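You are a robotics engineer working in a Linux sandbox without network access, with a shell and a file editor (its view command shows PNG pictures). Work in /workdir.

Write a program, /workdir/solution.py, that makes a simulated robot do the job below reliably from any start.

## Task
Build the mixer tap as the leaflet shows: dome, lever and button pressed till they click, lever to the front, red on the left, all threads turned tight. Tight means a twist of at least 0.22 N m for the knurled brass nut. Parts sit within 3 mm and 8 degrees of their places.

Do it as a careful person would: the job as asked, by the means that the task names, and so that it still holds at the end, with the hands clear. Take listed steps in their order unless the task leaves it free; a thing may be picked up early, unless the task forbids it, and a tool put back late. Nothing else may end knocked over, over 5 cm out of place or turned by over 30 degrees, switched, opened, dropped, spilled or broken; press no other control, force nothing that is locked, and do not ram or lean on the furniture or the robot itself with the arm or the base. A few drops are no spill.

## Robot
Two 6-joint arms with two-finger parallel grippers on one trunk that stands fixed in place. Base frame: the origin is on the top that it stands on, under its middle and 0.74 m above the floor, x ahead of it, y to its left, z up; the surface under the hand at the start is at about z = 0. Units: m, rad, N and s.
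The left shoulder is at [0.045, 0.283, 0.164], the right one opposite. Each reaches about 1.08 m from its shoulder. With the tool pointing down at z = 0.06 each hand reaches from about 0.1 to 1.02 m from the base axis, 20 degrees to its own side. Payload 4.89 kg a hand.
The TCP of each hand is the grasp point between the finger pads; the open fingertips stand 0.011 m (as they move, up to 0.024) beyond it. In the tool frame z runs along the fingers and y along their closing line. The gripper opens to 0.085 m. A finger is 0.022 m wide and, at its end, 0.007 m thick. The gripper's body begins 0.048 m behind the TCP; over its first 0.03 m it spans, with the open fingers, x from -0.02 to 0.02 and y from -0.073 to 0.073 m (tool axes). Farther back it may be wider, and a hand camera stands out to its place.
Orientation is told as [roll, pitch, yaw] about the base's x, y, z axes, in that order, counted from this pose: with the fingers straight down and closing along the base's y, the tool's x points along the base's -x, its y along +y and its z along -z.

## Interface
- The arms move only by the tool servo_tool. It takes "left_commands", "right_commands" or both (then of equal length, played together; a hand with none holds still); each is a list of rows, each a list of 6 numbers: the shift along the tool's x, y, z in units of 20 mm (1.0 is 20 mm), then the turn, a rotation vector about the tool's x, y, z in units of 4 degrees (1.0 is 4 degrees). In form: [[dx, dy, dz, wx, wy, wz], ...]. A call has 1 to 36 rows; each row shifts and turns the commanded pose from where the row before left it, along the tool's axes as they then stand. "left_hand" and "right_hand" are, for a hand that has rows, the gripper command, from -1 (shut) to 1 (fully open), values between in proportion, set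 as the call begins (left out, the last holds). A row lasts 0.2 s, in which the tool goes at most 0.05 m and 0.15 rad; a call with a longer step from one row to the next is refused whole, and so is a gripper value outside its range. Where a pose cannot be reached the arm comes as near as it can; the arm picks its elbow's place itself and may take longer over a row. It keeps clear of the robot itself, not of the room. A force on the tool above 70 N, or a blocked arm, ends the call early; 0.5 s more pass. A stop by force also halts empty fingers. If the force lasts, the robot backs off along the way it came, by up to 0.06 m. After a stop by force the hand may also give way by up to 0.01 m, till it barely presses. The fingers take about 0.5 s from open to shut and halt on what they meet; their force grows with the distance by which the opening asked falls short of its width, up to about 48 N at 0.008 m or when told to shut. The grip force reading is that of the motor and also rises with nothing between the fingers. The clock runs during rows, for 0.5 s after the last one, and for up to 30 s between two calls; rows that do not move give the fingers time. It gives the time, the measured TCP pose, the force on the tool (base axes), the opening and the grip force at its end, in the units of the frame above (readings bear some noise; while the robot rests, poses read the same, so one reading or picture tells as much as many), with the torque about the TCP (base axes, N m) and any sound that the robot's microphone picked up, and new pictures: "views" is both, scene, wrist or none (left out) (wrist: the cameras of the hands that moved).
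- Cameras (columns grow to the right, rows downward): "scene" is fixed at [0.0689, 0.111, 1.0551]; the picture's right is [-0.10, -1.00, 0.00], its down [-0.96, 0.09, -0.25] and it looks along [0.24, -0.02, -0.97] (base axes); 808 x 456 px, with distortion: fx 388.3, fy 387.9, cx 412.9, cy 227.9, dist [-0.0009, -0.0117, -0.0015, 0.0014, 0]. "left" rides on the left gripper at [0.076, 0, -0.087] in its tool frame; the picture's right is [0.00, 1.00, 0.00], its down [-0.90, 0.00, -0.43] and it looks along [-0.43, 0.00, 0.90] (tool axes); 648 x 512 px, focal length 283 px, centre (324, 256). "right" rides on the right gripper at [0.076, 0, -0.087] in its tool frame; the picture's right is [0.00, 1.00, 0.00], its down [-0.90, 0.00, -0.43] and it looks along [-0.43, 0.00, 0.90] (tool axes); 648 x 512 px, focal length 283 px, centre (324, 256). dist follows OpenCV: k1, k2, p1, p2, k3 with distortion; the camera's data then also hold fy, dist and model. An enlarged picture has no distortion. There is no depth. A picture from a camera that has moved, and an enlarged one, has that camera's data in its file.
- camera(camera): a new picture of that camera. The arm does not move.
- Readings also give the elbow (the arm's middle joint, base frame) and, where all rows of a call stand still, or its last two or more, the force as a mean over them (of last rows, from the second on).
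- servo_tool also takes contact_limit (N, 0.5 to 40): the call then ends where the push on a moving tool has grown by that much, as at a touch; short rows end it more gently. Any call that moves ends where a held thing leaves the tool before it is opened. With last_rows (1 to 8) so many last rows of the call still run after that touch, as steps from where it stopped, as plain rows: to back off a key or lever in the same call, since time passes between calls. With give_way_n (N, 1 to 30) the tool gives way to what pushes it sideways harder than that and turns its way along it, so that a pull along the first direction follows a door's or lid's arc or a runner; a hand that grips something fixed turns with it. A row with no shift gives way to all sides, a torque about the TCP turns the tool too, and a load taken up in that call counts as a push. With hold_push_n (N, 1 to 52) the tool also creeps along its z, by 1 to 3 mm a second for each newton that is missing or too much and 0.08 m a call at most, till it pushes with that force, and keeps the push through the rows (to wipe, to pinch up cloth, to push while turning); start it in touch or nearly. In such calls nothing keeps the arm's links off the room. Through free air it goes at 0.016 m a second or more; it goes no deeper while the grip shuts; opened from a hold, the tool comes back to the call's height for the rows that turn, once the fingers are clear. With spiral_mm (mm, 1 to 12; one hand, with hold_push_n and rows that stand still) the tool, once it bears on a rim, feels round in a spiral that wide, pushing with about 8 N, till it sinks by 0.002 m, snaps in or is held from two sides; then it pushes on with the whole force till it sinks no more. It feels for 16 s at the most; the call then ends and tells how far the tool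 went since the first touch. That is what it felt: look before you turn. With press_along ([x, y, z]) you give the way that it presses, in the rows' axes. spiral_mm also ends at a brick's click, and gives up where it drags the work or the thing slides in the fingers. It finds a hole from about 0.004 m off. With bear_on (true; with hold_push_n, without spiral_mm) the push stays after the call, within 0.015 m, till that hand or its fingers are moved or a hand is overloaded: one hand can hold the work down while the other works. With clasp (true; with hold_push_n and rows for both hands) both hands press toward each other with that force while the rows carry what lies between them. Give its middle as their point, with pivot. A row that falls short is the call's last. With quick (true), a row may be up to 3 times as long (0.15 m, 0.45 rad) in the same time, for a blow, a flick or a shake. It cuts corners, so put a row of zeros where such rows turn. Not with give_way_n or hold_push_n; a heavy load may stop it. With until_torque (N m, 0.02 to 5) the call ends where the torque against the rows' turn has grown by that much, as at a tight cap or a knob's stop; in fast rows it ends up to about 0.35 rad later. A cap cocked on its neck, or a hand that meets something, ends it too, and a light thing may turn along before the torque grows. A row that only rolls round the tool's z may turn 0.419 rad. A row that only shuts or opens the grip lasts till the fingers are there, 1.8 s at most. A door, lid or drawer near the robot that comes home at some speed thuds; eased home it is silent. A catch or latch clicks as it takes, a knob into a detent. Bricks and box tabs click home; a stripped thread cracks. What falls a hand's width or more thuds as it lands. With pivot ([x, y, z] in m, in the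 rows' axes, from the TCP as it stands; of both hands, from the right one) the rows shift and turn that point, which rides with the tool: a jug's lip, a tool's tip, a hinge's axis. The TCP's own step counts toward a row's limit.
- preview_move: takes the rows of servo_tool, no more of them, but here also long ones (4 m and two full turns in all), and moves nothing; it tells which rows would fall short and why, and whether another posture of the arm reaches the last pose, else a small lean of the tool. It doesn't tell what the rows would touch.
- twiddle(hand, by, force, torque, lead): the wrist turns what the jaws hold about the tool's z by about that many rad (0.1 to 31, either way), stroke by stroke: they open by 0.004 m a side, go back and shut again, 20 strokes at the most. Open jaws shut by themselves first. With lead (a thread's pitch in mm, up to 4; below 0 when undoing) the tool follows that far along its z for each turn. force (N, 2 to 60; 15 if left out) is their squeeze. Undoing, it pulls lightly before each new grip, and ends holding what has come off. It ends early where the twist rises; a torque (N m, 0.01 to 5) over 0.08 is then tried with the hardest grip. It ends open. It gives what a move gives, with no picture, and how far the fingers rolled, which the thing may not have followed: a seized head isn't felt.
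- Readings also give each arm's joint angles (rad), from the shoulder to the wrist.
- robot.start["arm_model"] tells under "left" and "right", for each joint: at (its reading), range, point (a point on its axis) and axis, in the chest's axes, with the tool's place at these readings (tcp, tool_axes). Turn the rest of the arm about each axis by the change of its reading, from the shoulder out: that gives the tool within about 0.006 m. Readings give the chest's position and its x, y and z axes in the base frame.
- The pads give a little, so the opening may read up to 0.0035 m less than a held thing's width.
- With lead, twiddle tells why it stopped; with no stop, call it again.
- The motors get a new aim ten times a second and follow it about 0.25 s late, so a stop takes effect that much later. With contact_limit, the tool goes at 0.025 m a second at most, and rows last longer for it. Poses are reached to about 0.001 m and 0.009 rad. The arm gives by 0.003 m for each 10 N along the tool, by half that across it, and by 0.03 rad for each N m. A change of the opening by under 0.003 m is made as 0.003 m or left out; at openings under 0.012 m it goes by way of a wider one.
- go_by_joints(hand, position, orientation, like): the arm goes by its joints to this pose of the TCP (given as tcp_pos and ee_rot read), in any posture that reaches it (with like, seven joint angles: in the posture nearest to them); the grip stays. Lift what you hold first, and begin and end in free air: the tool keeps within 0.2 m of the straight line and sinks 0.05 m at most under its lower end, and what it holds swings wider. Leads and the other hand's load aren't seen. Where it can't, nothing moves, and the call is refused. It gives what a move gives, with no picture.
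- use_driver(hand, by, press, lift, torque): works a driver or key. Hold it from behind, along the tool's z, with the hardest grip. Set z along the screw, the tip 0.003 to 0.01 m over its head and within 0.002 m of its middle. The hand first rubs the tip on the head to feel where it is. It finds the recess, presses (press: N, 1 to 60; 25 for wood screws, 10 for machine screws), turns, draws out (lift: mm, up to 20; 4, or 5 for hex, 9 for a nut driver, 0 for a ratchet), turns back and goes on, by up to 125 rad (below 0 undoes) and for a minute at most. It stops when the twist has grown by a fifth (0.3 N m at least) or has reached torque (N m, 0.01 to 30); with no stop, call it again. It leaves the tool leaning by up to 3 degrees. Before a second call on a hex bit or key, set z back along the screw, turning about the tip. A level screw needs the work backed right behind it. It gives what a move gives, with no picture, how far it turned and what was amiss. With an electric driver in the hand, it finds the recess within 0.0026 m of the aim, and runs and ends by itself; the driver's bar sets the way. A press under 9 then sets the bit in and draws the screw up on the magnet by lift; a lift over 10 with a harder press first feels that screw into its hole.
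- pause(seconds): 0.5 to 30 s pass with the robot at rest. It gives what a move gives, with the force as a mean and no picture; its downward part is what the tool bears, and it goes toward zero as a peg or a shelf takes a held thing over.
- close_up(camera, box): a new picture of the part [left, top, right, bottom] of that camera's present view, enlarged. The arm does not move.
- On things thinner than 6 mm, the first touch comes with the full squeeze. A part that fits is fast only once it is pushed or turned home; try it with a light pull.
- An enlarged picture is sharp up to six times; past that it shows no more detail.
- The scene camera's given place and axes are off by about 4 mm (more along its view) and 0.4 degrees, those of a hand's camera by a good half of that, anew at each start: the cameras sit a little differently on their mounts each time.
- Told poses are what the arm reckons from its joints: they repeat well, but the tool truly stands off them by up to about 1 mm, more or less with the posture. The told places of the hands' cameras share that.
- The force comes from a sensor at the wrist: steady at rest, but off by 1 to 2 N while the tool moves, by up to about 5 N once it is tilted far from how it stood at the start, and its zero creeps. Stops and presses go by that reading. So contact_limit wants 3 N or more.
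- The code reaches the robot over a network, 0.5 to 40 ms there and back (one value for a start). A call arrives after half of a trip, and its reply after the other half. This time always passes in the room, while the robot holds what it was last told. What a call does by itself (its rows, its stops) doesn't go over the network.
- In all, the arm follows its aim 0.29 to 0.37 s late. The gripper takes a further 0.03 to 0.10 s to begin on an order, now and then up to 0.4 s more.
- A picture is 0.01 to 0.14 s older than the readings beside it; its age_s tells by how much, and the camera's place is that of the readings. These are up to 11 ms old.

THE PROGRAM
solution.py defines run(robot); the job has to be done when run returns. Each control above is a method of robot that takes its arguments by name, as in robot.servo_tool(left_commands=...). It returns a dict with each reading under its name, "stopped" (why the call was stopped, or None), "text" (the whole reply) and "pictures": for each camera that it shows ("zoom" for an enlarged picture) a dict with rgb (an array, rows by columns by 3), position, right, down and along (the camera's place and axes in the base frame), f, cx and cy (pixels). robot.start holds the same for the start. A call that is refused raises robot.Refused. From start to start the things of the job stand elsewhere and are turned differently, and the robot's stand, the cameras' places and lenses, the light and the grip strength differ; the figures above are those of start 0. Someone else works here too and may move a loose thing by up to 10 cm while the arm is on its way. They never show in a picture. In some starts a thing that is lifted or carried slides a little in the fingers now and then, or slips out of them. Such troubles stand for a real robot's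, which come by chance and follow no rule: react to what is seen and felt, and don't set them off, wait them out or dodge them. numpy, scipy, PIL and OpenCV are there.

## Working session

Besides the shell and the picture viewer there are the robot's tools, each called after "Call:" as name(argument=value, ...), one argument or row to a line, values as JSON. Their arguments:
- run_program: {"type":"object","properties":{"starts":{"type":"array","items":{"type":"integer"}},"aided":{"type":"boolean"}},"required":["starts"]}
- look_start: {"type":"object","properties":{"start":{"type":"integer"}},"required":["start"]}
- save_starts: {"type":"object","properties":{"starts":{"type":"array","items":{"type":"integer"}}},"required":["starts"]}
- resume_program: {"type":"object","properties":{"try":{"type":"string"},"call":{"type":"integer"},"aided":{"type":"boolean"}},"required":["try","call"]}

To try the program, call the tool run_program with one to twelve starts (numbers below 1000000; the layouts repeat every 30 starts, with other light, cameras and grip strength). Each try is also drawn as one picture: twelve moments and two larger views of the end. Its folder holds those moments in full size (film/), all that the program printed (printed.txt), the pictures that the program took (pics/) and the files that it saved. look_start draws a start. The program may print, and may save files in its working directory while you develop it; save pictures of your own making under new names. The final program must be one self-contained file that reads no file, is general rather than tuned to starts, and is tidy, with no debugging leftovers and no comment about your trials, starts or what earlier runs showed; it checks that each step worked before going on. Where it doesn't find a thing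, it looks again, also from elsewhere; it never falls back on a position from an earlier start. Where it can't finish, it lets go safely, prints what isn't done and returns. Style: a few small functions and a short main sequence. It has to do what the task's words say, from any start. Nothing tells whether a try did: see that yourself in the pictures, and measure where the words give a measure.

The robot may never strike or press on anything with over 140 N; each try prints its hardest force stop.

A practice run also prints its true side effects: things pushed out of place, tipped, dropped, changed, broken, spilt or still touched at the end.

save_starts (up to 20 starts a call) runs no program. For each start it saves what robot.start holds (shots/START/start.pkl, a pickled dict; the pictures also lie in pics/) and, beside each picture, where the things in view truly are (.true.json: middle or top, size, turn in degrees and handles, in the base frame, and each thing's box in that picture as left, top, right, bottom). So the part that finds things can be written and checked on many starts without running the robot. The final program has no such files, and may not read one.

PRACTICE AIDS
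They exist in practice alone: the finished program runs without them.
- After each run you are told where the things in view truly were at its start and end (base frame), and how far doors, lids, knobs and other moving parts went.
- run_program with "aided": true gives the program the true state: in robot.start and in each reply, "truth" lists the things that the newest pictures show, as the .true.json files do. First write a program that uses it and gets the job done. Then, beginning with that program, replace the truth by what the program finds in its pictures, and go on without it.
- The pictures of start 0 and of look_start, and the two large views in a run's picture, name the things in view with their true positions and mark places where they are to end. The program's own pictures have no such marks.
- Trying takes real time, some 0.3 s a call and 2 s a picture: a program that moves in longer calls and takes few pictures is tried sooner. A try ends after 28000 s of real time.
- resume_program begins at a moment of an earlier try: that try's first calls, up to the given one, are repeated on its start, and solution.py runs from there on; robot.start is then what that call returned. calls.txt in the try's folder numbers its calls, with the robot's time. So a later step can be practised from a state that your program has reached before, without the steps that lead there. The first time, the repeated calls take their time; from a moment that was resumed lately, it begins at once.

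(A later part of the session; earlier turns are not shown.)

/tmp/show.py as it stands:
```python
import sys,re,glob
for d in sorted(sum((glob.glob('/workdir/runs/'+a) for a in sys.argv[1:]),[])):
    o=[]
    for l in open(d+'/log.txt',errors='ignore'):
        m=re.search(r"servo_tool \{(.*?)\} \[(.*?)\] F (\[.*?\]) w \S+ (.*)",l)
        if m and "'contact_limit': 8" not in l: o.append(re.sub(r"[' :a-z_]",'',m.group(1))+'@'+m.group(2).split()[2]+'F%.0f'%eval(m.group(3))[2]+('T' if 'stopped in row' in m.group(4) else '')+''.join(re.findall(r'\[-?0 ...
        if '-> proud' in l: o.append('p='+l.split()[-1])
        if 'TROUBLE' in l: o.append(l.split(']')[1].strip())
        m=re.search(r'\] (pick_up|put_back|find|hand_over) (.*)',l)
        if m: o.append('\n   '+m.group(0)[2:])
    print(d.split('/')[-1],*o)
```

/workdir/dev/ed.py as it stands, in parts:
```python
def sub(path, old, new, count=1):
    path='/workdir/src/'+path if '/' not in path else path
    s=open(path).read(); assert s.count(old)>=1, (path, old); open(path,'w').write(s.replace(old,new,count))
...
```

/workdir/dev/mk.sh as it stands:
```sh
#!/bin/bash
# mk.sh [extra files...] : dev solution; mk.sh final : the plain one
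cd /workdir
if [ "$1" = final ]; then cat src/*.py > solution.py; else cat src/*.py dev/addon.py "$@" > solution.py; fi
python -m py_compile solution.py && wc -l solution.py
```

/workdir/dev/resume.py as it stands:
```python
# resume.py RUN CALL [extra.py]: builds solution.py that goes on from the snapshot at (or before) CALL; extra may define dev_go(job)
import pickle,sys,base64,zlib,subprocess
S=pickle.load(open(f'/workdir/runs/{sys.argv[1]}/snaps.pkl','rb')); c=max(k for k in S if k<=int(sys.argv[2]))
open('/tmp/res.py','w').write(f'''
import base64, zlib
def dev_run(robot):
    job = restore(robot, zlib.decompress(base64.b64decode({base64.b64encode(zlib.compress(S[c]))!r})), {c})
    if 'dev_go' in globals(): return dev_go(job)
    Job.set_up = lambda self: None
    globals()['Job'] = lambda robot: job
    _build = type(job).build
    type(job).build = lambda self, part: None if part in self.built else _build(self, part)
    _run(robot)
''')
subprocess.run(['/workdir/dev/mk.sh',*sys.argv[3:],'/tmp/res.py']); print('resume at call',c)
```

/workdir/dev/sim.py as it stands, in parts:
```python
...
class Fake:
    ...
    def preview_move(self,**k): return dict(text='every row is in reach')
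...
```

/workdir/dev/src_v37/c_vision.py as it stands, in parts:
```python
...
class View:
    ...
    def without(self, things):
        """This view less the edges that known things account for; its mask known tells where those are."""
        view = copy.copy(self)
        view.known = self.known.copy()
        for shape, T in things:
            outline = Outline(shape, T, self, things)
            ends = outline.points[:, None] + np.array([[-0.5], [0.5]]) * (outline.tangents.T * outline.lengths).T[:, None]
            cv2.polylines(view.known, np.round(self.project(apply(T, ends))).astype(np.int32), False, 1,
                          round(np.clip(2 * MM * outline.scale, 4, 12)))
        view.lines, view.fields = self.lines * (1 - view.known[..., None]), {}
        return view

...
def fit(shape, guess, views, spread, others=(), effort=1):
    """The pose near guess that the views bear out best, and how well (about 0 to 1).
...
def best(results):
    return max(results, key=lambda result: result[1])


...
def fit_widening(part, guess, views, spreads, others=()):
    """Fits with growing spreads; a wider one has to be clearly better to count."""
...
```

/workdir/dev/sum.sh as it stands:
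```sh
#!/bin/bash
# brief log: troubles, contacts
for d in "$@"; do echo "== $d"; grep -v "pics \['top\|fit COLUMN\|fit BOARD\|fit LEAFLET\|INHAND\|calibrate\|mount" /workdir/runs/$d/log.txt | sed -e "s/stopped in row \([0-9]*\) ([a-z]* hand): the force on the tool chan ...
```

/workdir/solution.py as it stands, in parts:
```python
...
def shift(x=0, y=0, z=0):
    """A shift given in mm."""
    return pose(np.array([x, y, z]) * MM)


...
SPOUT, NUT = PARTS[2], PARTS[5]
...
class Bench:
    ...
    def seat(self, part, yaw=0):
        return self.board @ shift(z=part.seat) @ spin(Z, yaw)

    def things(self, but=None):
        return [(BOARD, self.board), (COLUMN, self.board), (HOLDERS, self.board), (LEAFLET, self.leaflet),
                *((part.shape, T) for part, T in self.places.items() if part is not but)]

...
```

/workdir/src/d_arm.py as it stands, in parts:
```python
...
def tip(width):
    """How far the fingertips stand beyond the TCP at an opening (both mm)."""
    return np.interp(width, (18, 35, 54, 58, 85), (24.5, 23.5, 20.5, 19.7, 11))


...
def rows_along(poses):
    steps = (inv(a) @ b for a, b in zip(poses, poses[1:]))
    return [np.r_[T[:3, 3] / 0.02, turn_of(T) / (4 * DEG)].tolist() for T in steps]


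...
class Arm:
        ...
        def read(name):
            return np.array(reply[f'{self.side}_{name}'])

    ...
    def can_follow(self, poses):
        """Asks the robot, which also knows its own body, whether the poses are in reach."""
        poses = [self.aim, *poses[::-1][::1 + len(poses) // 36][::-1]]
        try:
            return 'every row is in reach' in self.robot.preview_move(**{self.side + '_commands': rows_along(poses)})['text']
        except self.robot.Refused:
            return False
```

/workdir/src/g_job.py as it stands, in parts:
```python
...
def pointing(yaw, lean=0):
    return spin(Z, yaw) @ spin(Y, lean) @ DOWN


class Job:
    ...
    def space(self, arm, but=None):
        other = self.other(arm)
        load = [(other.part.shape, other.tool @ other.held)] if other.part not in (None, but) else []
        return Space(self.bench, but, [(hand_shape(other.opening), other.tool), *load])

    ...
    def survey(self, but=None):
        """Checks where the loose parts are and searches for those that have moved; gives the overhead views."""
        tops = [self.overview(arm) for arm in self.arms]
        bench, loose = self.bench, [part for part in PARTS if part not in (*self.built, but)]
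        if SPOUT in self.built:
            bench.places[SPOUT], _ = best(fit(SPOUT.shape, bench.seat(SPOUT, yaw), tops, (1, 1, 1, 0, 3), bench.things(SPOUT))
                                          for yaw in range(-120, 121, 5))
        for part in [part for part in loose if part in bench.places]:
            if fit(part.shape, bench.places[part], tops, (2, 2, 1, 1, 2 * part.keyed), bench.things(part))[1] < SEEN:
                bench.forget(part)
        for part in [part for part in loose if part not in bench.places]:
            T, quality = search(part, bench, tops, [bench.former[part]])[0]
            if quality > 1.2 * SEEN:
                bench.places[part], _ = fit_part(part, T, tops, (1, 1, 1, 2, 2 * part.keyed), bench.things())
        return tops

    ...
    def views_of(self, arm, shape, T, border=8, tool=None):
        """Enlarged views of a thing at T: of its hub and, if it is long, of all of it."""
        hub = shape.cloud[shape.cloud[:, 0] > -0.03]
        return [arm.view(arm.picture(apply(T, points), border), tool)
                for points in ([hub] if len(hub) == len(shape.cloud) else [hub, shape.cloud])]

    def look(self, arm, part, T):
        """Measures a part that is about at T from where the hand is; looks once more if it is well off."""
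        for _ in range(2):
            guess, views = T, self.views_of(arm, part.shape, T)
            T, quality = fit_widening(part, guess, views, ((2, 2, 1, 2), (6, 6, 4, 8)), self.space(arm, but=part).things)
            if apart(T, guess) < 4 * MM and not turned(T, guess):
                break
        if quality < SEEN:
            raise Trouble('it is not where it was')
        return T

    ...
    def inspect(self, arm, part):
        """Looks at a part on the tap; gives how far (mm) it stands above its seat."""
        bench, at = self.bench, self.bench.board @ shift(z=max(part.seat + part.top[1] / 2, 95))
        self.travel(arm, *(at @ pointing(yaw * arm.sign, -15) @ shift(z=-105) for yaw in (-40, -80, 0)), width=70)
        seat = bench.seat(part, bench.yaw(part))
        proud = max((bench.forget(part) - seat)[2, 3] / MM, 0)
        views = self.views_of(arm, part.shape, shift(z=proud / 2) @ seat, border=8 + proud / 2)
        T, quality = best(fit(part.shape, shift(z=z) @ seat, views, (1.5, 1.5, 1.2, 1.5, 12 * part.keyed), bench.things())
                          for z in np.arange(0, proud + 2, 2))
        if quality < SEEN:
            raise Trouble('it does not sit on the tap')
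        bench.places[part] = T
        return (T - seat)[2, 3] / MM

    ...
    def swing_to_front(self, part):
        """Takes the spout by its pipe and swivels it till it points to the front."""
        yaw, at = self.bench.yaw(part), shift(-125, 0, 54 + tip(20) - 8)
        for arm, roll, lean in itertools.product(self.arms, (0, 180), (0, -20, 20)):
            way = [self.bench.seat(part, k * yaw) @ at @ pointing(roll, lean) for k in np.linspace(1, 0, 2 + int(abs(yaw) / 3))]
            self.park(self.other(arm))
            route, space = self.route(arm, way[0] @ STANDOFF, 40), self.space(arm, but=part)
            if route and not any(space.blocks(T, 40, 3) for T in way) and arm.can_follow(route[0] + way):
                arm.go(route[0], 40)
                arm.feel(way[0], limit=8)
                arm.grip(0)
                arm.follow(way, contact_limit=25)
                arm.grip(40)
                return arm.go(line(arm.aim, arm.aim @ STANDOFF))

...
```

```bash
cd /workdir && cat > /tmp/e.py <<'EOF'
exec(open('/workdir/dev/ed.py').read())
sub('src/c_vision.py','''            ends = outline.points[:, None] + np.array([[-0.5], [0.5]]) * (outline.tangents.T * outline.lengths).T[:, None]
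''','''            half = outline.tangents * outline.lengths[:, None] / 2
            ends = np.stack([outline.points - half, outline.points + half], 1)
''')
sub('src/d_arm.py','''            return 'every row is in reach' in self.robot.preview_move(**{self.side + '_commands': rows_along(poses)})['text']
        except self.robot.Refused:
            return False
''','''            reply = self.robot.preview_move(**{self.side + '_commands': rows_along(poses)})
        except self.robot.Refused:
            return False
        return 'every row is in reach' in reply['text']
''')
sub('src/g_job.py','''            bench.places[SPOUT], _ = best(fit(SPOUT.shape, bench.seat(SPOUT, yaw), tops, (1, 1, 1, 0, 3), bench.things(SPOUT))
                                          for yaw in range(-120, 121, 5))
''','''            guesses, others = [bench.seat(SPOUT, yaw) for yaw in range(-120, 121, 5)], bench.things(but=SPOUT)
            bench.places[SPOUT], _ = best(fit(SPOUT.shape, T, tops, (1, 1, 1, 0, 3), others) for T in guesses)
''')
sub('src/g_job.py','''        for _ in range(2):
            guess, views = T, self.views_of(arm, part.shape, T)
            T, quality = fit_widening(part, guess, views, ((2, 2, 1, 2), (6, 6, 4, 8)), self.space(arm, but=part).things)
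''','''        others = self.space(arm, but=part).things
        for _ in range(2):
            guess, views = T, self.views_of(arm, part.shape, T)
            T, quality = fit_widening(part, guess, views, ((2, 2, 1, 2), (6, 6, 4, 8)), others)
''')
sub('src/g_job.py','''        T, quality = best(fit(part.shape, shift(z=z) @ seat, views, (1.5, 1.5, 1.2, 1.5, 12 * part.keyed), bench.things())
                          for z in np.arange(0, proud + 2, 2))
''','''        guesses, spread = [shift(z=z) @ seat for z in np.arange(0, proud + 2, 2)], (1.5, 1.5, 1.2, 1.5, 12 * part.keyed)
        T, quality = best(fit(part.shape, guess, views, spread, bench.things()) for guess in guesses)
''')
sub('src/g_job.py','''        yaw, at = self.bench.yaw(part), shift(-125, 0, 54 + tip(20) - 8)
        for arm, roll, lean in itertools.product(self.arms, (0, 180), (0, -20, 20)):
            way = [self.bench.seat(part, k * yaw) @ at @ pointing(roll, lean) for k in np.linspace(1, 0, 2 + int(abs(yaw) / 3))]
''','''        start, at = self.bench.yaw(part), shift(-125, 0, 46 + tip(20))
        yaws = np.linspace(start, 0, 2 + int(abs(start) / 3))
        for arm, roll, lean in itertools.product(self.arms, (0, 180), (0, -20, 20)):
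            way = [self.bench.seat(part, yaw) @ at @ pointing(roll, lean) for yaw in yaws]
''')
EOF
python /tmp/e.py; cat src/*.py | awk 'length>120{print NR": "length": "$0}'; cp -r src dev/src_v38; dev/mk.sh final; python -m pyflakes solution.py 2>&1 | head; grep -n "#" solution.py | cut -c1-160 | grep -v -- "-----"
```

```text
1508 solution.py
python3.13: No module named pyflakes
174:# A part's frame has its origin at the foot of its axis; built in, z is up and -x is the front.
175:# The board's frame lies on the table, under the tap's axis.
182:    depth: float                # how far the fingertips go past the frame's origin
184:    floor: float = -np.inf      # no corner of a finger may be lower in the part's frame
191:    home: tuple                 # its holder on the board
192:    entry: float                # height of its foot as it first meets the tap
193:    seat: float                 # ... and when it is home
194:    top: tuple                  # opening of the fingertips that press it home, and the height they press at
195:    grips: list                 # the first is for building
196:    rests: tuple = ((0, 0), (45, 0), (90, 0), (135, 0), (180, 0))       # ways it can lie: turns about its x and its y
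197:    keyed: bool = False         # goes on one way round only
198:    rolls: int = 1              # turns about its axis that look much alike
200:    mate: str = 'column'        # what it is aimed at
282:SEEN = 0.42     # the least quality of a fit that counts as having seen a thing
302:        room = 580 - np.max([r, g, b], 0) - np.min([r, g, b], 0)    # colours pale towards white in sunlight
547:        self.part = self.held = self.width = None       # what it holds, that part's pose in the hand, its width
548:        self.tries = 0                                  # how often it has tried to get on with that part
554:        self.model['range'][5] = 0.2, np.pi - 0.2       # beyond this the wrist flips over
868:STANDOFF = shift(z=-70)     # from a grasp back to where the hand looks before it
869:WALL = 0.64                 # from the board's middle to the wall at the table's left end
874:    tool: np.ndarray        # in the part's frame
1003:        self.built, self.backdrops = [], {}     # backdrops: where each arm's first overview shows fixed edges
1004:        self.troubles, self.misses, self.checked = 0, 0, []     # misses: searches in vain; checked: their leads
1005:        self.efforts, self.fast = 0, False      # presses or turns spent on the newest part, and whether they took
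1325:        axis = axis + 0.3 * MM * arm.tries * unit(arm.base[:2] - axis)      # the arm gives outward where it touches
1395:            gently = clicks or proud() > 3      # it is home already, or it would slam home
```

```bash
cd /workdir && dev/mk.sh
```

```text
1635 solution.py
```

Call:
run_program(
  starts=[93,97,106,112,114,118],
)

```text
start 93: the program ran to its end; ended at 662 s after 379 calls; force stops 0; side effects: none; picture: runs/044_start93/film.png
truly, at the start (base frame, m): tap base ring middle [0.255, 0.155, 0.026], turned -90.0 degrees; glide ring middle [0.25, 0.275, 0.029], turned -90.0 degrees; tap spout middle [0.386, 0.185, 0.049], turned -90.0 degrees; glide ring middle [0.34, 0.275, 0.029], turned -90.0 degrees; tap cartridge middle [0.307, -0.21, 0.046], turned 82.0 degrees; knurled brass nut middle [0.35, -0.13, 0.026], turned -90.0 degrees; tap dome middle [0.445, -0.13, 0.032], turned -90.0 degrees; tap lever middle [0.404, -0.235, 0.038], turned -90.0 degrees; hot and cold button middle [0.255, -0.225, 0.029], turned -90.0 degrees; tap leaflet middle [0.632, -0.074, 0.133], turned -96.0 degrees; tap body middle [0.385, 0.02, 0.072], turned -90.0 degrees; tap kit board middle [0.34, 0.02, 0.023], turned -90.0 degrees
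truly, at the end (base frame, m): tap base ring middle [0.385, 0.02, 0.058], turned -90.0 degrees; glide ring middle [0.385, 0.02, 0.113], turned -90.0 degrees; tap spout middle [0.318, 0.02, 0.1], turned -90.0 degrees; glide ring middle [0.385, 0.02, 0.065], turned -88.0 degrees; tap dome middle [0.385, 0.02, 0.129], turned -95.0 degrees; tap lever middle [0.349, 0.02, 0.163], turned -90.0 degrees; hot and cold button middle [0.385, 0.02, 0.171], turned -90.0 degrees; tap leaflet middle [0.632, -0.074, 0.133], turned -96.0 degrees; tap body middle [0.385, 0.02, 0.072], turned -90.0 degrees
lever: it slipped out of the fingers
The tap is built.

start 97: the program ran to its end; ended at 610 s after 367 calls; force stops 0; side effects: none; picture: runs/044_start97/film.png
truly, at the start (base frame, m): tap base ring middle [0.255, 0.105, 0.026], turned -90.0 degrees; glide ring middle [0.25, 0.225, 0.029], turned -90.0 degrees; tap spout middle [0.386, 0.135, 0.049], turned -90.0 degrees; glide ring middle [0.34, 0.225, 0.029], turned -90.0 degrees; tap cartridge middle [0.306, -0.265, 0.046], turned 134.0 degrees; knurled brass nut middle [0.35, -0.18, 0.026], turned -90.0 degrees; tap dome middle [0.445, -0.18, 0.032], turned -90.0 degrees; tap lever middle [0.404, -0.285, 0.038], turned -90.0 degrees; hot and cold button middle [0.255, -0.275, 0.029], turned -90.0 degrees; tap leaflet middle [0.631, 0.038, 0.133], turned -85.0 degrees; tap body middle [0.385, -0.03, 0.072], turned -90.0 degrees; tap kit board middle [0.34, -0.03, 0.023], turned -90.0 degrees
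truly, at the end (base frame, m): tap base ring middle [0.385, -0.03, 0.058], turned -90.0 degrees; glide ring middle [0.385, -0.03, 0.113], turned -89.0 degrees; tap spout middle [0.319, -0.029, 0.1], turned -90.0 degrees; glide ring middle [0.385, -0.03, 0.065], turned -90.0 degrees; tap dome middle [0.385, -0.03, 0.129], turned -90.0 degrees; tap lever middle [0.349, -0.029, 0.163], turned -91.0 degrees; hot and cold button middle [0.385, -0.03, 0.171], turned -92.0 degrees; tap leaflet middle [0.631, 0.038, 0.133], turned -85.0 degrees; tap body middle [0.385, -0.03, 0.072], turned -90.0 degrees
The tap is built.

start 106: the program ran to its end; ended at 691 s after 396 calls; force stops 0; side effects: none; picture: runs/044_start106/film.png
truly, at the start (base frame, m): tap base ring middle [0.205, 0.155, 0.026], turned -90.0 degrees; glide ring middle [0.2, 0.275, 0.029], turned -90.0 degrees; tap spout middle [0.336, 0.185, 0.049], turned -90.0 degrees; knurled brass nut middle [0.3, -0.13, 0.026], turned -90.0 degrees; tap dome middle [0.395, -0.13, 0.032], turned -90.0 degrees; tap lever middle [0.354, -0.235, 0.038], turned -90.0 degrees; hot and cold button middle [0.205, -0.225, 0.029], turned -90.0 degrees; tap leaflet middle [0.589, 0.008, 0.133], turned -85.0 degrees; tap body middle [0.335, 0.02, 0.072], turned -90.0 degrees; tap kit board middle [0.29, 0.02, 0.023], turned -90.0 degrees
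truly, at the end (base frame, m): tap base ring middle [0.335, 0.02, 0.058], turned -91.0 degrees; glide ring middle [0.335, 0.02, 0.113], turned -90.0 degrees; tap spout middle [0.269, 0.019, 0.1], turned -89.0 degrees; glide ring middle [0.335, 0.02, 0.065], turned -89.0 degrees; tap dome middle [0.335, 0.02, 0.129], turned -90.0 degrees; tap lever middle [0.299, 0.019, 0.163], turned -89.0 degrees; hot and cold button middle [0.335, 0.02, 0.171], turned -90.0 degrees; tap leaflet middle [0.589, 0.008, 0.133], turned -85.0 degrees
nut: it slipped out of the fingers
The tap is built.

start 112: the program ran to its end; ended at 680 s after 392 calls; force stops 0; side effects: none; picture: runs/044_start112/film.png
truly, at the start (base frame, m): tap base ring middle [0.255, 0.155, 0.026], turned -90.0 degrees; glide ring middle [0.25, 0.275, 0.029], turned -90.0 degrees; tap spout middle [0.386, 0.185, 0.049], turned -90.0 degrees; glide ring middle [0.34, 0.275, 0.029], turned -90.0 degrees; tap cartridge middle [0.193, 0.059, 0.046], turned 13.0 degrees; knurled brass nut middle [0.35, -0.13, 0.026], turned -90.0 degrees; tap dome middle [0.445, -0.13, 0.032], turned -90.0 degrees; tap lever middle [0.404, -0.235, 0.038], turned -90.0 degrees; hot and cold button middle [0.255, -0.225, 0.029], turned -90.0 degrees; tap leaflet middle [0.628, 0.081, 0.133], turned -88.0 degrees; tap body middle [0.385, 0.02, 0.072], turned -90.0 degrees
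truly, at the end (base frame, m): tap base ring middle [0.385, 0.02, 0.058], turned -90.0 degrees; glide ring middle [0.385, 0.02, 0.113], turned -90.0 degrees; tap spout middle [0.318, 0.019, 0.1], turned -90.0 degrees; glide ring middle [0.385, 0.02, 0.065], turned -90.0 degrees; tap dome middle [0.385, 0.02, 0.129], turned -90.0 degrees; tap lever middle [0.348, 0.02, 0.163], turned -91.0 degrees; hot and cold button middle [0.385, 0.02, 0.171], turned -91.0 degrees; tap leaflet middle [0.628, 0.081, 0.133], turned -88.0 degrees; tap body middle [0.385, 0.02, 0.072], turned -90.0 degrees
spout: it slipped out of the fingers
The tap is built.

start 114: the program ran to its end; ended at 621 s after 352 calls; force stops 0; side effects: none; picture: runs/044_start114/film.png
truly, at the start (base frame, m): tap base ring middle [0.205, 0.105, 0.026], turned -90.0 degrees; glide ring middle [0.2, 0.225, 0.029], turned -90.0 degrees; tap spout middle [0.425, 0.195, 0.032], turned 27.0 degrees; glide ring middle [0.29, 0.225, 0.029], turned -90.0 degrees; tap cartridge middle [0.211, -0.1, 0.046], turned 13.0 degrees; knurled brass nut middle [0.3, -0.18, 0.026], turned -90.0 degrees; tap dome middle [0.395, -0.18, 0.032], turned -90.0 degrees; tap lever middle [0.354, -0.285, 0.038], turned -90.0 degrees; hot and cold button middle [0.205, -0.275, 0.029], turned -90.0 degrees; tap leaflet middle [0.6, -0.088, 0.133], turned -88.0 degrees
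truly, at the end (base frame, m): tap base ring middle [0.335, -0.03, 0.058], turned -91.0 degrees; glide ring middle [0.335, -0.03, 0.113], turned -91.0 degrees; tap spout middle [0.268, -0.03, 0.1], turned -90.0 degrees; glide ring middle [0.335, -0.03, 0.065], turned -90.0 degrees; tap dome middle [0.335, -0.03, 0.129], turned -90.0 degrees; tap lever middle [0.299, -0.03, 0.163], turned -91.0 degrees; hot and cold button middle [0.335, -0.03, 0.171], turned -92.0 degrees; tap leaflet middle [0.6, -0.088, 0.133], turned -88.0 degrees; tap body middle [0.335, -0.03, 0.072], turned -90.0 degrees
dome: it jams on the way down
The tap is built.

start 118: the program ran to its end; ended at 621 s after 353 calls; force stops 0; side effects: none; picture: runs/044_start118/film.png
truly, at the start (base frame, m): tap base ring middle [0.205, 0.105, 0.026], turned -90.0 degrees; glide ring middle [0.2, 0.225, 0.029], turned -90.0 degrees; tap spout middle [0.378, 0.252, 0.032], turned 172.0 degrees; glide ring middle [0.29, 0.225, 0.029], turned -90.0 degrees; tap cartridge middle [0.146, 0.025, 0.046], turned 133.0 degrees; knurled brass nut middle [0.3, -0.18, 0.026], turned -90.0 degrees; tap dome middle [0.395, -0.18, 0.032], turned -90.0 degrees; tap lever middle [0.354, -0.285, 0.038], turned -90.0 degrees; hot and cold button middle [0.205, -0.275, 0.029], turned -90.0 degrees; tap leaflet middle [0.579, 0.049, 0.133], turned -89.0 degrees; tap body middle [0.335, -0.03, 0.072], turned -90.0 degrees
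truly, at the end (base frame, m): tap base ring middle [0.335, -0.03, 0.058], turned -89.0 degrees; glide ring middle [0.335, -0.03, 0.113], turned -90.0 degrees; tap spout middle [0.268, -0.03, 0.1], turned -90.0 degrees; glide ring middle [0.335, -0.03, 0.065], turned -90.0 degrees; tap dome middle [0.335, -0.03, 0.129], turned -90.0 degrees; tap lever middle [0.299, -0.03, 0.163], turned -90.0 degrees; hot and cold button middle [0.335, -0.03, 0.171], turned -90.0 degrees; tap leaflet middle [0.579, 0.049, 0.133], turned -89.0 degrees; tap body middle [0.335, -0.03, 0.072], turned -90.0 degrees
The tap is built.
```

```bash
cd /workdir && python /tmp/show.py '044*' | sed 's/pick_up //' | cut -c1-220
```

```text
044_start106 
   base ring 7@140.6F-1 18@85.6F-1 p=0.02 
   lower glide ring 7@141.5F-0 18@88.9F10 p=-0.06 
   spout 7@178.2F-3 18@124.7F-2T p=0.85 
   upper glide ring 7@140.6F1 18@133.3F0 p=0.1 
   cartridge 
   hand_over right 7@196.F-0T 18@165.5F12 p=0.87 
   nut @76.3F-0T TROUBLE in pick_up it slipped out of the fingers 
   find nut 
   nut 7@147.3F-1 p=4.43 p=-1.16 
   dome 7@148.7F0 18@138.9F14 p=1.81 5@166.1F1T 20@164.5F20*SNAP* p=0.64 
   lever 7@177.3F-1 18@172.2F12 p=1.2 5@194.3F1T 20@194.1F20 35@194.F36 52@193.F53*SNAP* p=0.3 
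   button 7@196.3F0T 18@196.5F-1 p=0.91 5@203.6F1T 20@201.9F22*SNAP* p=0.0
044_start112 
   base ring 7@141.7F-1 18@86.3F-1 p=-0.02 
   lower glide ring 7@134.3F0 18@89.1F5 p=-0.02 
   spout @166.5F-0T TROUBLE in put_on it slipped out of the fingers 
   find spout 
   spout 7@177.9F-4 18@121.1F7 p=0.94 
   upper glide ring 7@142.F0 18@133.2F0 p=0.29 
   cartridge 7@193.6F-0 18@181.5F-4T p=17.03 5@197.4F1T 20@195.1F19 35@181.3F35 p=0.9 
   nut 7@147.5F-0 p=4.73 p=0.75 
   dome 7@148.6F0 18@139.7F2T p=2.06 5@166.3F2T 20@164.6F20*SNAP* p=0.98 
   lever 7@179.F-1 18@173.6F12 p=0.87 5@194.8F1T 20@193.5F20*SNAP* p=-0.36 
   button 7@196.F1T 18@196.F2 p=1.54 5@203.9F1T 20@202.3F20*SNAP* p=0.02
044_start114 
   base ring 7@140.6F-1 18@86.F-1 p=0.59 
   lower glide ring 7@142.3F0 18@89.2F6 p=-0.0 
   spout 7@176.8F-3 18@120.1F12 p=1.26 
   upper glide ring 7@141.4F0 18@133.4F1 p=0.13 
   cartridge 7@199.3F-0 18@171.2F12 p=1.11 
   nut 7@146.3F-1 p=4.67 p=0.71 
   dome 7@150.9F3 18@147.2F1T TROUBLE in put_on it jams on the way down 7@149.3F-1 18@139.1F14 p=1.97 5@166.3F1T 20@164.6F20*SNAP* p=0.66 
   lever 7@178.3F-1 18@172.6F15 p=0.9 5@194.7F0T 20@194.4F19 35@193.4F36*SNAP* p=-0.1 
   button 7@196.7F4 p=1.06 5@203.8F0T 20@203.3F20 35@202.2F37*SNAP* p=0.18
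044_start118 
   base ring 7@141.1F-0 18@86.2F-1 p=-0.04 
   lower glide ring 7@141.2F1 18@88.5F6 p=-0.03 
   spout 7@177.5F-4 18@120.8F11 p=0.76 
   upper glide ring 7@141.1F1 18@132.6F1 p=0.14 
   cartridge 7@194.F-0 18@182.8F0T p=18.06 5@197.8F2T 20@197.4F19 35@181.5F24 p=1.84 
   nut 7@146.3F-0 p=5.35 p=1.12 
   dome 7@148.8F-0 18@139.5F17 p=1.96 5@166.2F1T 20@164.5F20*SNAP* p=0.76 
   lever 7@182.9F1T 10,3@174.1F2T[-0.0008, -0.0006, -0.0086] 18@173.9F13 p=1.36 5@194.4F2T 20@193.3F21*SNAP* p=0.27 
   button 7@198.2F6 18@198.2F6 p=1.46 5@203.7F2T 20@202.1F19*SNAP* p=0.33
044_start93 
   base ring 7@141.1F-0 18@86.2F0 p=0.67 
   lower glide ring 7@142.F1 18@88.8F8 p=0.46 
   spout 7@177.8F-4 18@121.1F11 p=1.27 
   upper glide ring 7@141.3F0 18@133.6F0 p=0.54 
   cartridge 7@194.6F-1 18@165.8F11 p=0.91 
   nut 7@147.5F-1 p=3.15 p=-0.13 
   dome 7@149.7F0 18@139.7F15 p=1.53 5@165.4F1T 20@164.7F20*SNAP* @170.9F-0T p=0.13 
   lever @82.1F-1T TROUBLE in pick_up it slipped out of the fingers 
   find lever 
   lever 7@178.2F-2 18@172.8F12 p=0.82 5@194.2F1T 20@193.F19*SNAP* p=-0.38 
   button 7@195.F1 p=0.55 5@203.2F1T 20@201.8F18*SNAP* p=-0.42
044_start97 
   base ring 7@142.5F-1 18@87.3F-0 p=0.43 
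   lower glide ring 7@141.5F0 18@89.2F10 p=0.18 
   spout 7@177.6F-4 18@120.4F10 p=0.84 
   upper glide ring 7@142.6F0 18@132.7F0 p=0.38 
   cartridge 7@193.7F0 18@172.8F1T p=8.13 5@188.1F1T 20@187.3F19 35@187.2F36 35@187.2F36 p=7.17 5@187.6F1T 20@187.4F20 35@181.4F35 p=1.57 
   nut 7@146.8F-0 p=5.32 p=0.97 
   dome 7@148.3F0 18@139.2F16 p=2.02 5@166.1F2T 20@165.6F20 35@164.7F36*SNAP* @168.F1T p=0.89 
   lever 7@180.4F1T 18@172.3F13 p=1.26 5@194.5F2T 20@194.1F20 35@193.1F35*SNAP* p=0.24 
   button 7@195.8F4 18@195.8F6 p=1.08 5@203.8F2T 20@203.3F19 35@202.F34*SNAP* p=0.18
```

View /workdir/runs/044_start114/film.png

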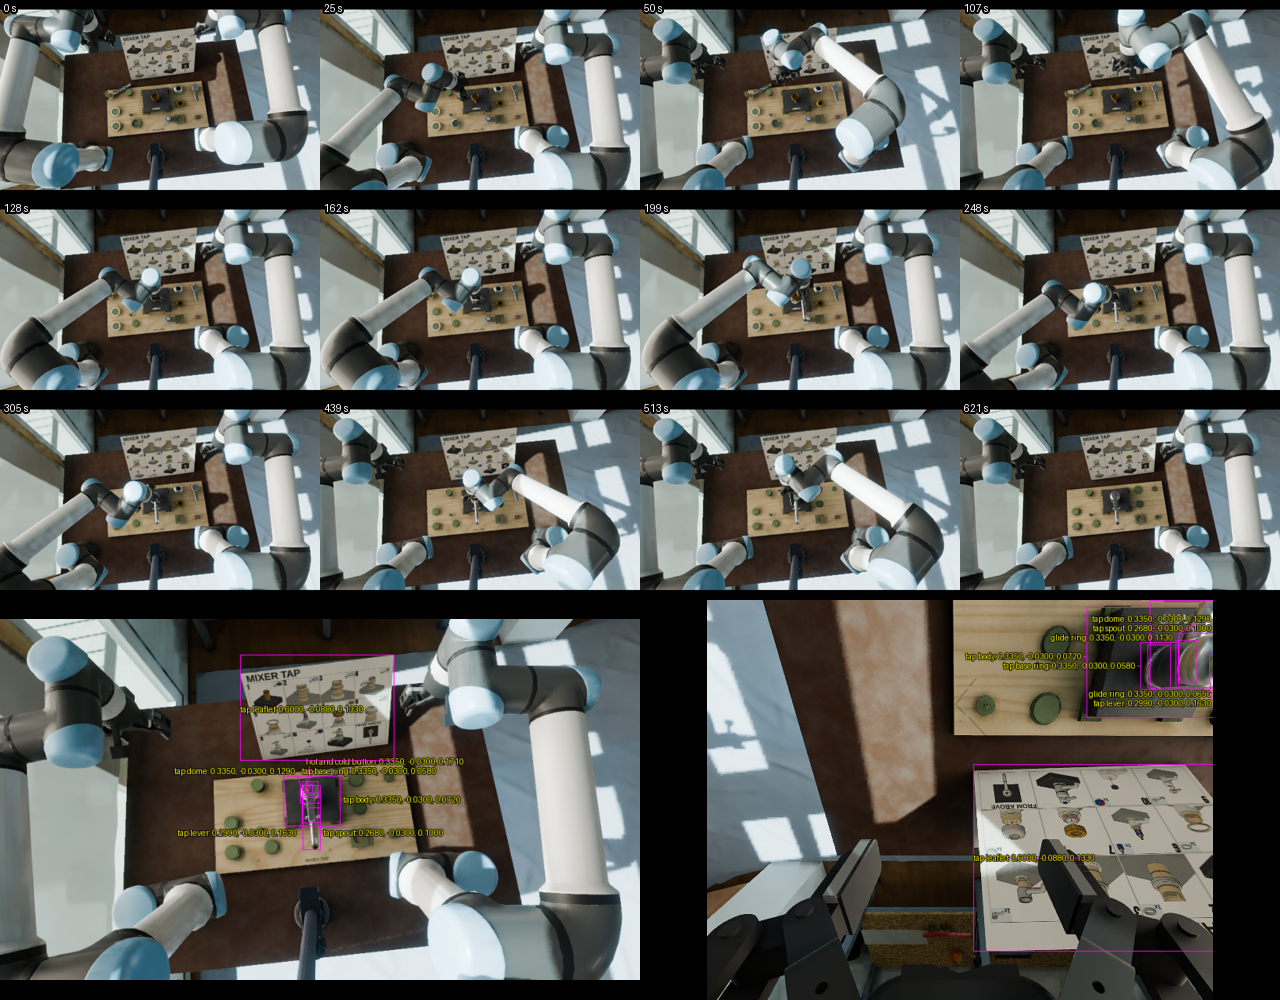

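```bash
cd /workdir && grep "twiddle" runs/044*/log.txt | sed 's/runs.044_//; s/log.txt//; s/  */ /g' | cut -c1-200; grep -h "cpu" runs/044*/log.txt; grep -h "find nut" -A14 runs/044_start106/log.txt | cut -c1-200 | tail -5
```

```text
start106/:[467s c261] twiddle {} [334.5 18.4 144.9] F [0.2, 0.5, 0.0] w 73.9 ['fingers rolled: 12.008', 'strokes: 5']
start106/:[516s c262] twiddle {} [335. 20. 143.3] F [-0.2, 0.1, 0.1] w 74.4 ['fingers rolled: 6.859', 'strokes: 5', 'stopped: the twist at the wrist rose to the torque asked for']
start112/:[469s c259] twiddle {} [384.8 19.9 144.7] F [0.0, 0.0, 0.2] w 73.7 ['fingers rolled: 12.008', 'strokes: 5']
start112/:[516s c260] twiddle {} [385.4 20.3 143.7] F [0.4, -0.3, 0.2] w 73.9 ['fingers rolled: 6.685', 'strokes: 5', 'stopped: the twist at the wrist rose to the torque asked for']
start114/:[389s c208] twiddle {} [334.8 -29.9 143.3] F [-0.2, -0.6, -0.7] w 73.6 ['fingers rolled: 12.008', 'strokes: 5']
start114/:[439s c209] twiddle {} [334.7 -30.3 142.5] F [-1.5, -0.8, 0.0] w 74.0 ['fingers rolled: 6.789', 'strokes: 5', 'stopped: the twist at the wrist rose to the torque asked for']
start118/:[401s c219] twiddle {} [334.8 -30.5 145.4] F [0.2, 0.2, 0.1] w 73.7 ['fingers rolled: 12.008', 'strokes: 5']
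start118/:[450s c220] twiddle {} [335. -30.4 143.5] F [0.2, -0.3, -0.1] w 73.7 ['fingers rolled: 7.156', 'strokes: 5', 'stopped: the twist at the wrist rose to the torque asked for']
start93/:[371s c209] twiddle {} [384.7 19.7 142.6] F [-0.4, 0.4, 0.0] w 73.6 ['fingers rolled: 12.008', 'strokes: 5']
start93/:[420s c210] twiddle {} [384.8 19.8 141.3] F [-0.3, 0.0, -0.1] w 74.1 ['fingers rolled: 6.667', 'strokes: 5', 'stopped: the twist at the wrist rose to the torque asked for']
start97/:[394s c231] twiddle {} [384.8 -29.9 146.1] F [-0.2, 0.3, 0.7] w 73.6 ['fingers rolled: 12.008', 'strokes: 5']
start97/:[441s c232] twiddle {} [384.9 -29.9 145. ] F [-0.2, 0.6, 0.4] w 73.6 ['fingers rolled: 6.877', 'strokes: 5', 'stopped: the twist at the wrist rose to the torque asked for']
[691s c396] cpu 142 rss 566
[680s c392] cpu 163 rss 563
[621s c352] cpu 134 rss 465
[622s c353] cpu 134 rss 466
[662s c379] cpu 157 rss 563
[610s c367] cpu 114 rss 448
[395s c237]   fit nut q=0.79  d=[-0.16 -0.32  0.21] dr=[-0.07  0.59  0.  ] mid [ 301.15 -128.43   26.4 ] yaw -0.0 tilt 3.3  pics [237]
[395s c238] take right nut  grasp [-0.   -0.   22.71] r[ 0. -0. 30.] open 61.5 b=True
[399s c240]     servo_tool {'contact_limit': 8} [ 301.5 -128.1   41.2] F [-0.1, 0.3, 0.6] w 61.2 []
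[400s c241]   -> held [-0.29  0.01 22.54] r[ 0.15  0.02 30.34] w 49.7 lean 3
[402s c242] put_on right
```

```bash
cd /workdir && cat dev/x_drop.py; dev/sum.sh 026_start38 | awk '/c6[6-9][0-9]\]/' | cut -c1-150 | head -30; python dev/resume.py 026_start38 684
```

```text
# ---- DEV: drops parts on the way
LIMIT[0] = 16
DROP = dict(rng=None, done=set(), p=0.75)
_go = Arm.go
def _dropping(self, poses, width=None):
    caller = sys._getframe(1).f_code.co_name
    if DROP['rng'] is None: DROP['rng'] = np.random.default_rng(int(self.robot.start['pictures']['left']['rgb'].sum()))
    rng = DROP['rng']
    if self.part and self.part not in DROP['done'] and caller == 'bring_over':
        DROP['done'].add(self.part)
        if rng.random() < DROP['p']:
            i = int(rng.integers(1, len(poses)))
            self.follow(poses[:i]); self.follow(poses[i:i + 2], self.width + 14)
            log('DROP', self.part.name, 'at', self.tool[:3, 3] * 1e3); self.part = None
            raise Trouble('it slipped out of the fingers')
    return _go(self, poses, width)
Arm.go = _dropping
_find = Job.find
def _checked(self, part):
    try: _find(self, part)
    except Trouble: pass
    T = self.bench.places.get(part)
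    others = [midof(p, U) for p, U in self.bench.places.items() if p is not part and 'glide' in p.name]
    tr = [t for t in wide_truth(part) if all(np.linalg.norm(o - t['centre']) > 0.008 for o in others)]
    if not tr:
        log('FIND', part.name, 'no truth in view', T is not None)
    elif T is not None and np.linalg.norm(midof(part, T) - tr[-1]['centre']) < 0.008:
        return log('FIND ok', part.name, desc(part, T), 'true tilt', tr[-1]['tilt'])
    else:
        log('FIND FAILED', part.name, 'missed' if T is None else 'WRONG', self.misses, tr[-1])
        if T is None and self.misses < 3: raise Trouble('it is not to be seen')
        if T is not None and self.troubles < 4: return
        self.bench.places.pop(part, None); self.misses = 0
        lead = pose(tr[-1]['centre']) @ pose(-part.shape.middle); views = self.close_views(part, lead)
        if views: self.bench.places[part] = identify(part, lead, self.bench, views)[0]
    if part not in self.bench.places: raise Trouble('it is not to be seen')
Job.find = _checked
[1440s c660] fit lever q=0.60 d=[0.3 0.03 1.47] dr=[-0.01 -0.83 -0.5 ] mid [249.35 -30.35 162.37] yaw -0.1 tilt 0.8 TRUE [249. -30. 164.] yaw 1 tilt 0
[1440s c660] fit lever q=0.60 d=[ 0.26 -0. -0.46] dr=[-0.02 -0.82 -0.48] mid [249.31 -30.39 162.44] yaw -0.1 tilt 0.8 TRUE [249. -30. 164.] yaw 1 tilt
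[1440s c660] -> proud 1.54
[1440s c660] press right lever
[1446s c664] {lim: 5} [285.2 -30.1 194.1] F [-0.8, -0.5, 1.2] w 0.0 ["TOUCH5
[1448s c665] {push: 20} [285.2 -30. 193.9] F [-4.1, -3.6, 18.6] w 0.0 []
[1450s c666] {push: 35} [285.2 -29.8 192.7] F [-6.9, -6.9, 35.8] w 0.0 ['heard: snap']
[1453s c668] inspect right lever
[1454s c672] fit lever q=0.60 d=[ 0.24 -0.03 0.12] dr=[ 0.1 -0.69 -0.08] mid [249.32 -30.39 161.1 ] yaw -0.1 tilt 0.7 TRUE [249. -30. 163.] yaw 1 tilt
[1454s c672] fit lever q=0.61 d=[ 0.13 -0.13 -1.68] dr=[-0.01 -0.84 -0.14] mid [249.18 -30.43 161.21] yaw -0.2 tilt 0.8 TRUE [249. -30. 163.] yaw 1 ti
[1454s c672] -> proud 0.32
[1454s c672] pick_up button
[1454s c673] preview_move {} ["right hand would fall short: row 15 (row 15: the arm would meet the robot's body; short by 0.011 m and 0.0 rad; another
[1461s c676] fit button q=1.03 d=[-0.57 -0.82 0.64] dr=[-0.97 -1.87 0.75] mid [ 154.5 -275.37 29.72] yaw 0.0 tilt 0.1 TRUE [ 155. -275. 29.] yaw 0 til
[1461s c676] take right button 
[1466s c679] {lim: 8} [ 156.9 -271.3 52.7] F [-1.0, 0.0, 0.5] w 30.4 []
[1467s c680] -> held [-1.66 0.01 30.42] r[ -6.48 -11.13 59.85] w 17.7 lean 12
[1469s c681] put_on right
[1472s c684] {} [257. -85. 209.2] F [-1.4, -0.6, 0.0] w 32.4 ['heard: thud']
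[1472s c684] DROP button at [257. -85. 209.2]
[1472s c684] TROUBLE in put_on it slipped out of the fingers
[1472s c684] find button
[1472s c684] survey
1645 solution.py
resume at call 684
```

Call:
resume_program(
  try="026_start38",
  call=684,
)

```text
start 38: the program crashed; ended at 1656 s after 77 calls; force stops 0; side effects: none; picture: runs/045_start38/film.png
truly, at the start (base frame, m): tap base ring middle [0.155, 0.105, 0.026], turned -90.0 degrees; glide ring middle [0.15, 0.225, 0.029], turned -90.0 degrees; tap spout middle [0.286, 0.135, 0.049], turned -90.0 degrees; glide ring middle [0.24, 0.225, 0.029], turned -90.0 degrees; tap cartridge middle [0.095, -0.162, 0.046], turned 113.0 degrees; knurled brass nut middle [0.25, -0.18, 0.026], turned -90.0 degrees; tap dome middle [0.345, -0.18, 0.032], turned -90.0 degrees; tap lever middle [0.304, -0.285, 0.038], turned -90.0 degrees; tap leaflet middle [0.556, -0.101, 0.133], turned -88.0 degrees; tap body middle [0.285, -0.03, 0.072], turned -90.0 degrees
truly, at the end (base frame, m): tap base ring middle [0.285, -0.03, 0.058], turned -90.0 degrees; glide ring middle [0.285, -0.03, 0.113], turned -93.0 degrees; tap spout middle [0.219, -0.03, 0.1], turned -90.0 degrees; glide ring middle [0.285, -0.03, 0.065], turned -90.0 degrees; tap dome middle [0.285, -0.03, 0.129], turned -90.0 degrees; tap lever middle [0.249, -0.03, 0.163], turned -89.0 degrees; hot and cold button middle [0.285, -0.03, 0.171], turned -89.0 degrees; tap body middle [0.285, -0.03, 0.072], turned -90.0 degrees; tap kit board middle [0.24, -0.03, 0.023], turned -90.0 degrees; tap leaflet middle [0.556, -0.101, 0.133], turned -88.0 degrees
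Traceback (most recent call last):
  File "solution.py", line 1603, in run
    try: (globals().get('dev_run') or _run)(Proxy(robot))
         ~~~~~~~~~~~~~~~~~~~~~~~~~~~~~~~~~~^^^^^^^^^^^^^^
  File "solution.py", line 1645, in dev_run
    _run(robot)
    ~~~~^^^^^^^
  File "solution.py", line 1504, in run
    job.check_spout()
    ~~~~~~~~~~~~~~~^^
  File "solution.py", line 1593, in g
    try: r = f(self, *a, **k)
             ~^^^^^^^^^^^^^^^
  File "solution.py", line 1481, in check_spout
    self.survey()
    ~~~~~~~~~~~^^
  File "solution.py", line 1610, in _limited
    if self.surveys > LIMIT[0]: raise SystemError('DEV survey limit')
                                ^^^^^^^^^^^^^^^^^^^^^^^^^^^^^^^^^^^^^
SystemError: DEV survey limit
```

```bash
cd /workdir && python /tmp/show.py '045*' | cut -c1-220; grep -h "identify\|-> held" runs/045_start38/log.txt | cut -c1-170; diff -rq src dev/src_v38; dev/mk.sh final; grep -c "DEV\|pickle\|open(" solution.py; md5sum solution.py
```

```text
045_start38 
   find button 
   pick_up button 
   hand_over right 7@197.5F4 18@197.5F4 p=1.02 5@203.4F1T 20@202.9F20 35@201.7F36*SNAP* p=-0.0
[1519s c712]   identify button q=0.83 mid [ 197.8 -179.4   22.2] yaw -152 tilt 180  [709, 712] 18s
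[1556s c719]   -> held [ 0.66  0.65 19.34] r[  23.27 -178.46    0.06] w 9.7 lean 1
[1608s c729]   -> held [-14.61  -0.06  28.79] r[-23.63 -30.52  72.5 ] w 17.7 lean 74
1508 solution.py
2
2980bd35d924fe3dff79479618f74884  solution.py
```

```bash
cd /workdir && grep -n "DEV\|pickle\|open(" solution.py; python - <<'EOF'
import ast,re
src=open('/workdir/solution.py').read(); t=ast.parse(src)
names=set()
for n in ast.walk(t):
    if isinstance(n,(ast.FunctionDef,ast.ClassDef)): names.add(n.name)
    if isinstance(n,ast.Import): names|={a.asname or a.name for a in n.names}
    if isinstance(n,ast.ImportFrom): names|={a.asname or a.name for a in n.names}
for n in t.body:
    if isinstance(n,ast.Assign): names|={x.id for tg in n.targets for x in ast.walk(tg) if isinstance(x,ast.Name)}
print('unused:',[n for n in names if len(re.findall(r'\b'+n+r'\b',src))<2])
print('longest functions:',sorted(((n.end_lineno-n.lineno+1,n.name) for n in ast.walk(t) if isinstance(n,ast.FunctionDef)),reverse=True)[:6])
print('truth' in src, 'print count', src.count('print('))
EOF
```

```text
827:    def in_the_open(T):
836:             for _, T, eye in sorted(found, key=lambda sighting: -sighting[0])[:1500] if in_the_open(T)]
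unused: []
longest functions: [(31, 'put_on'), (25, 'pick_up'), (24, 'sightings'), (24, 'search'), (23, 'calibrate'), (23, '__init__')]
False print count 4
```

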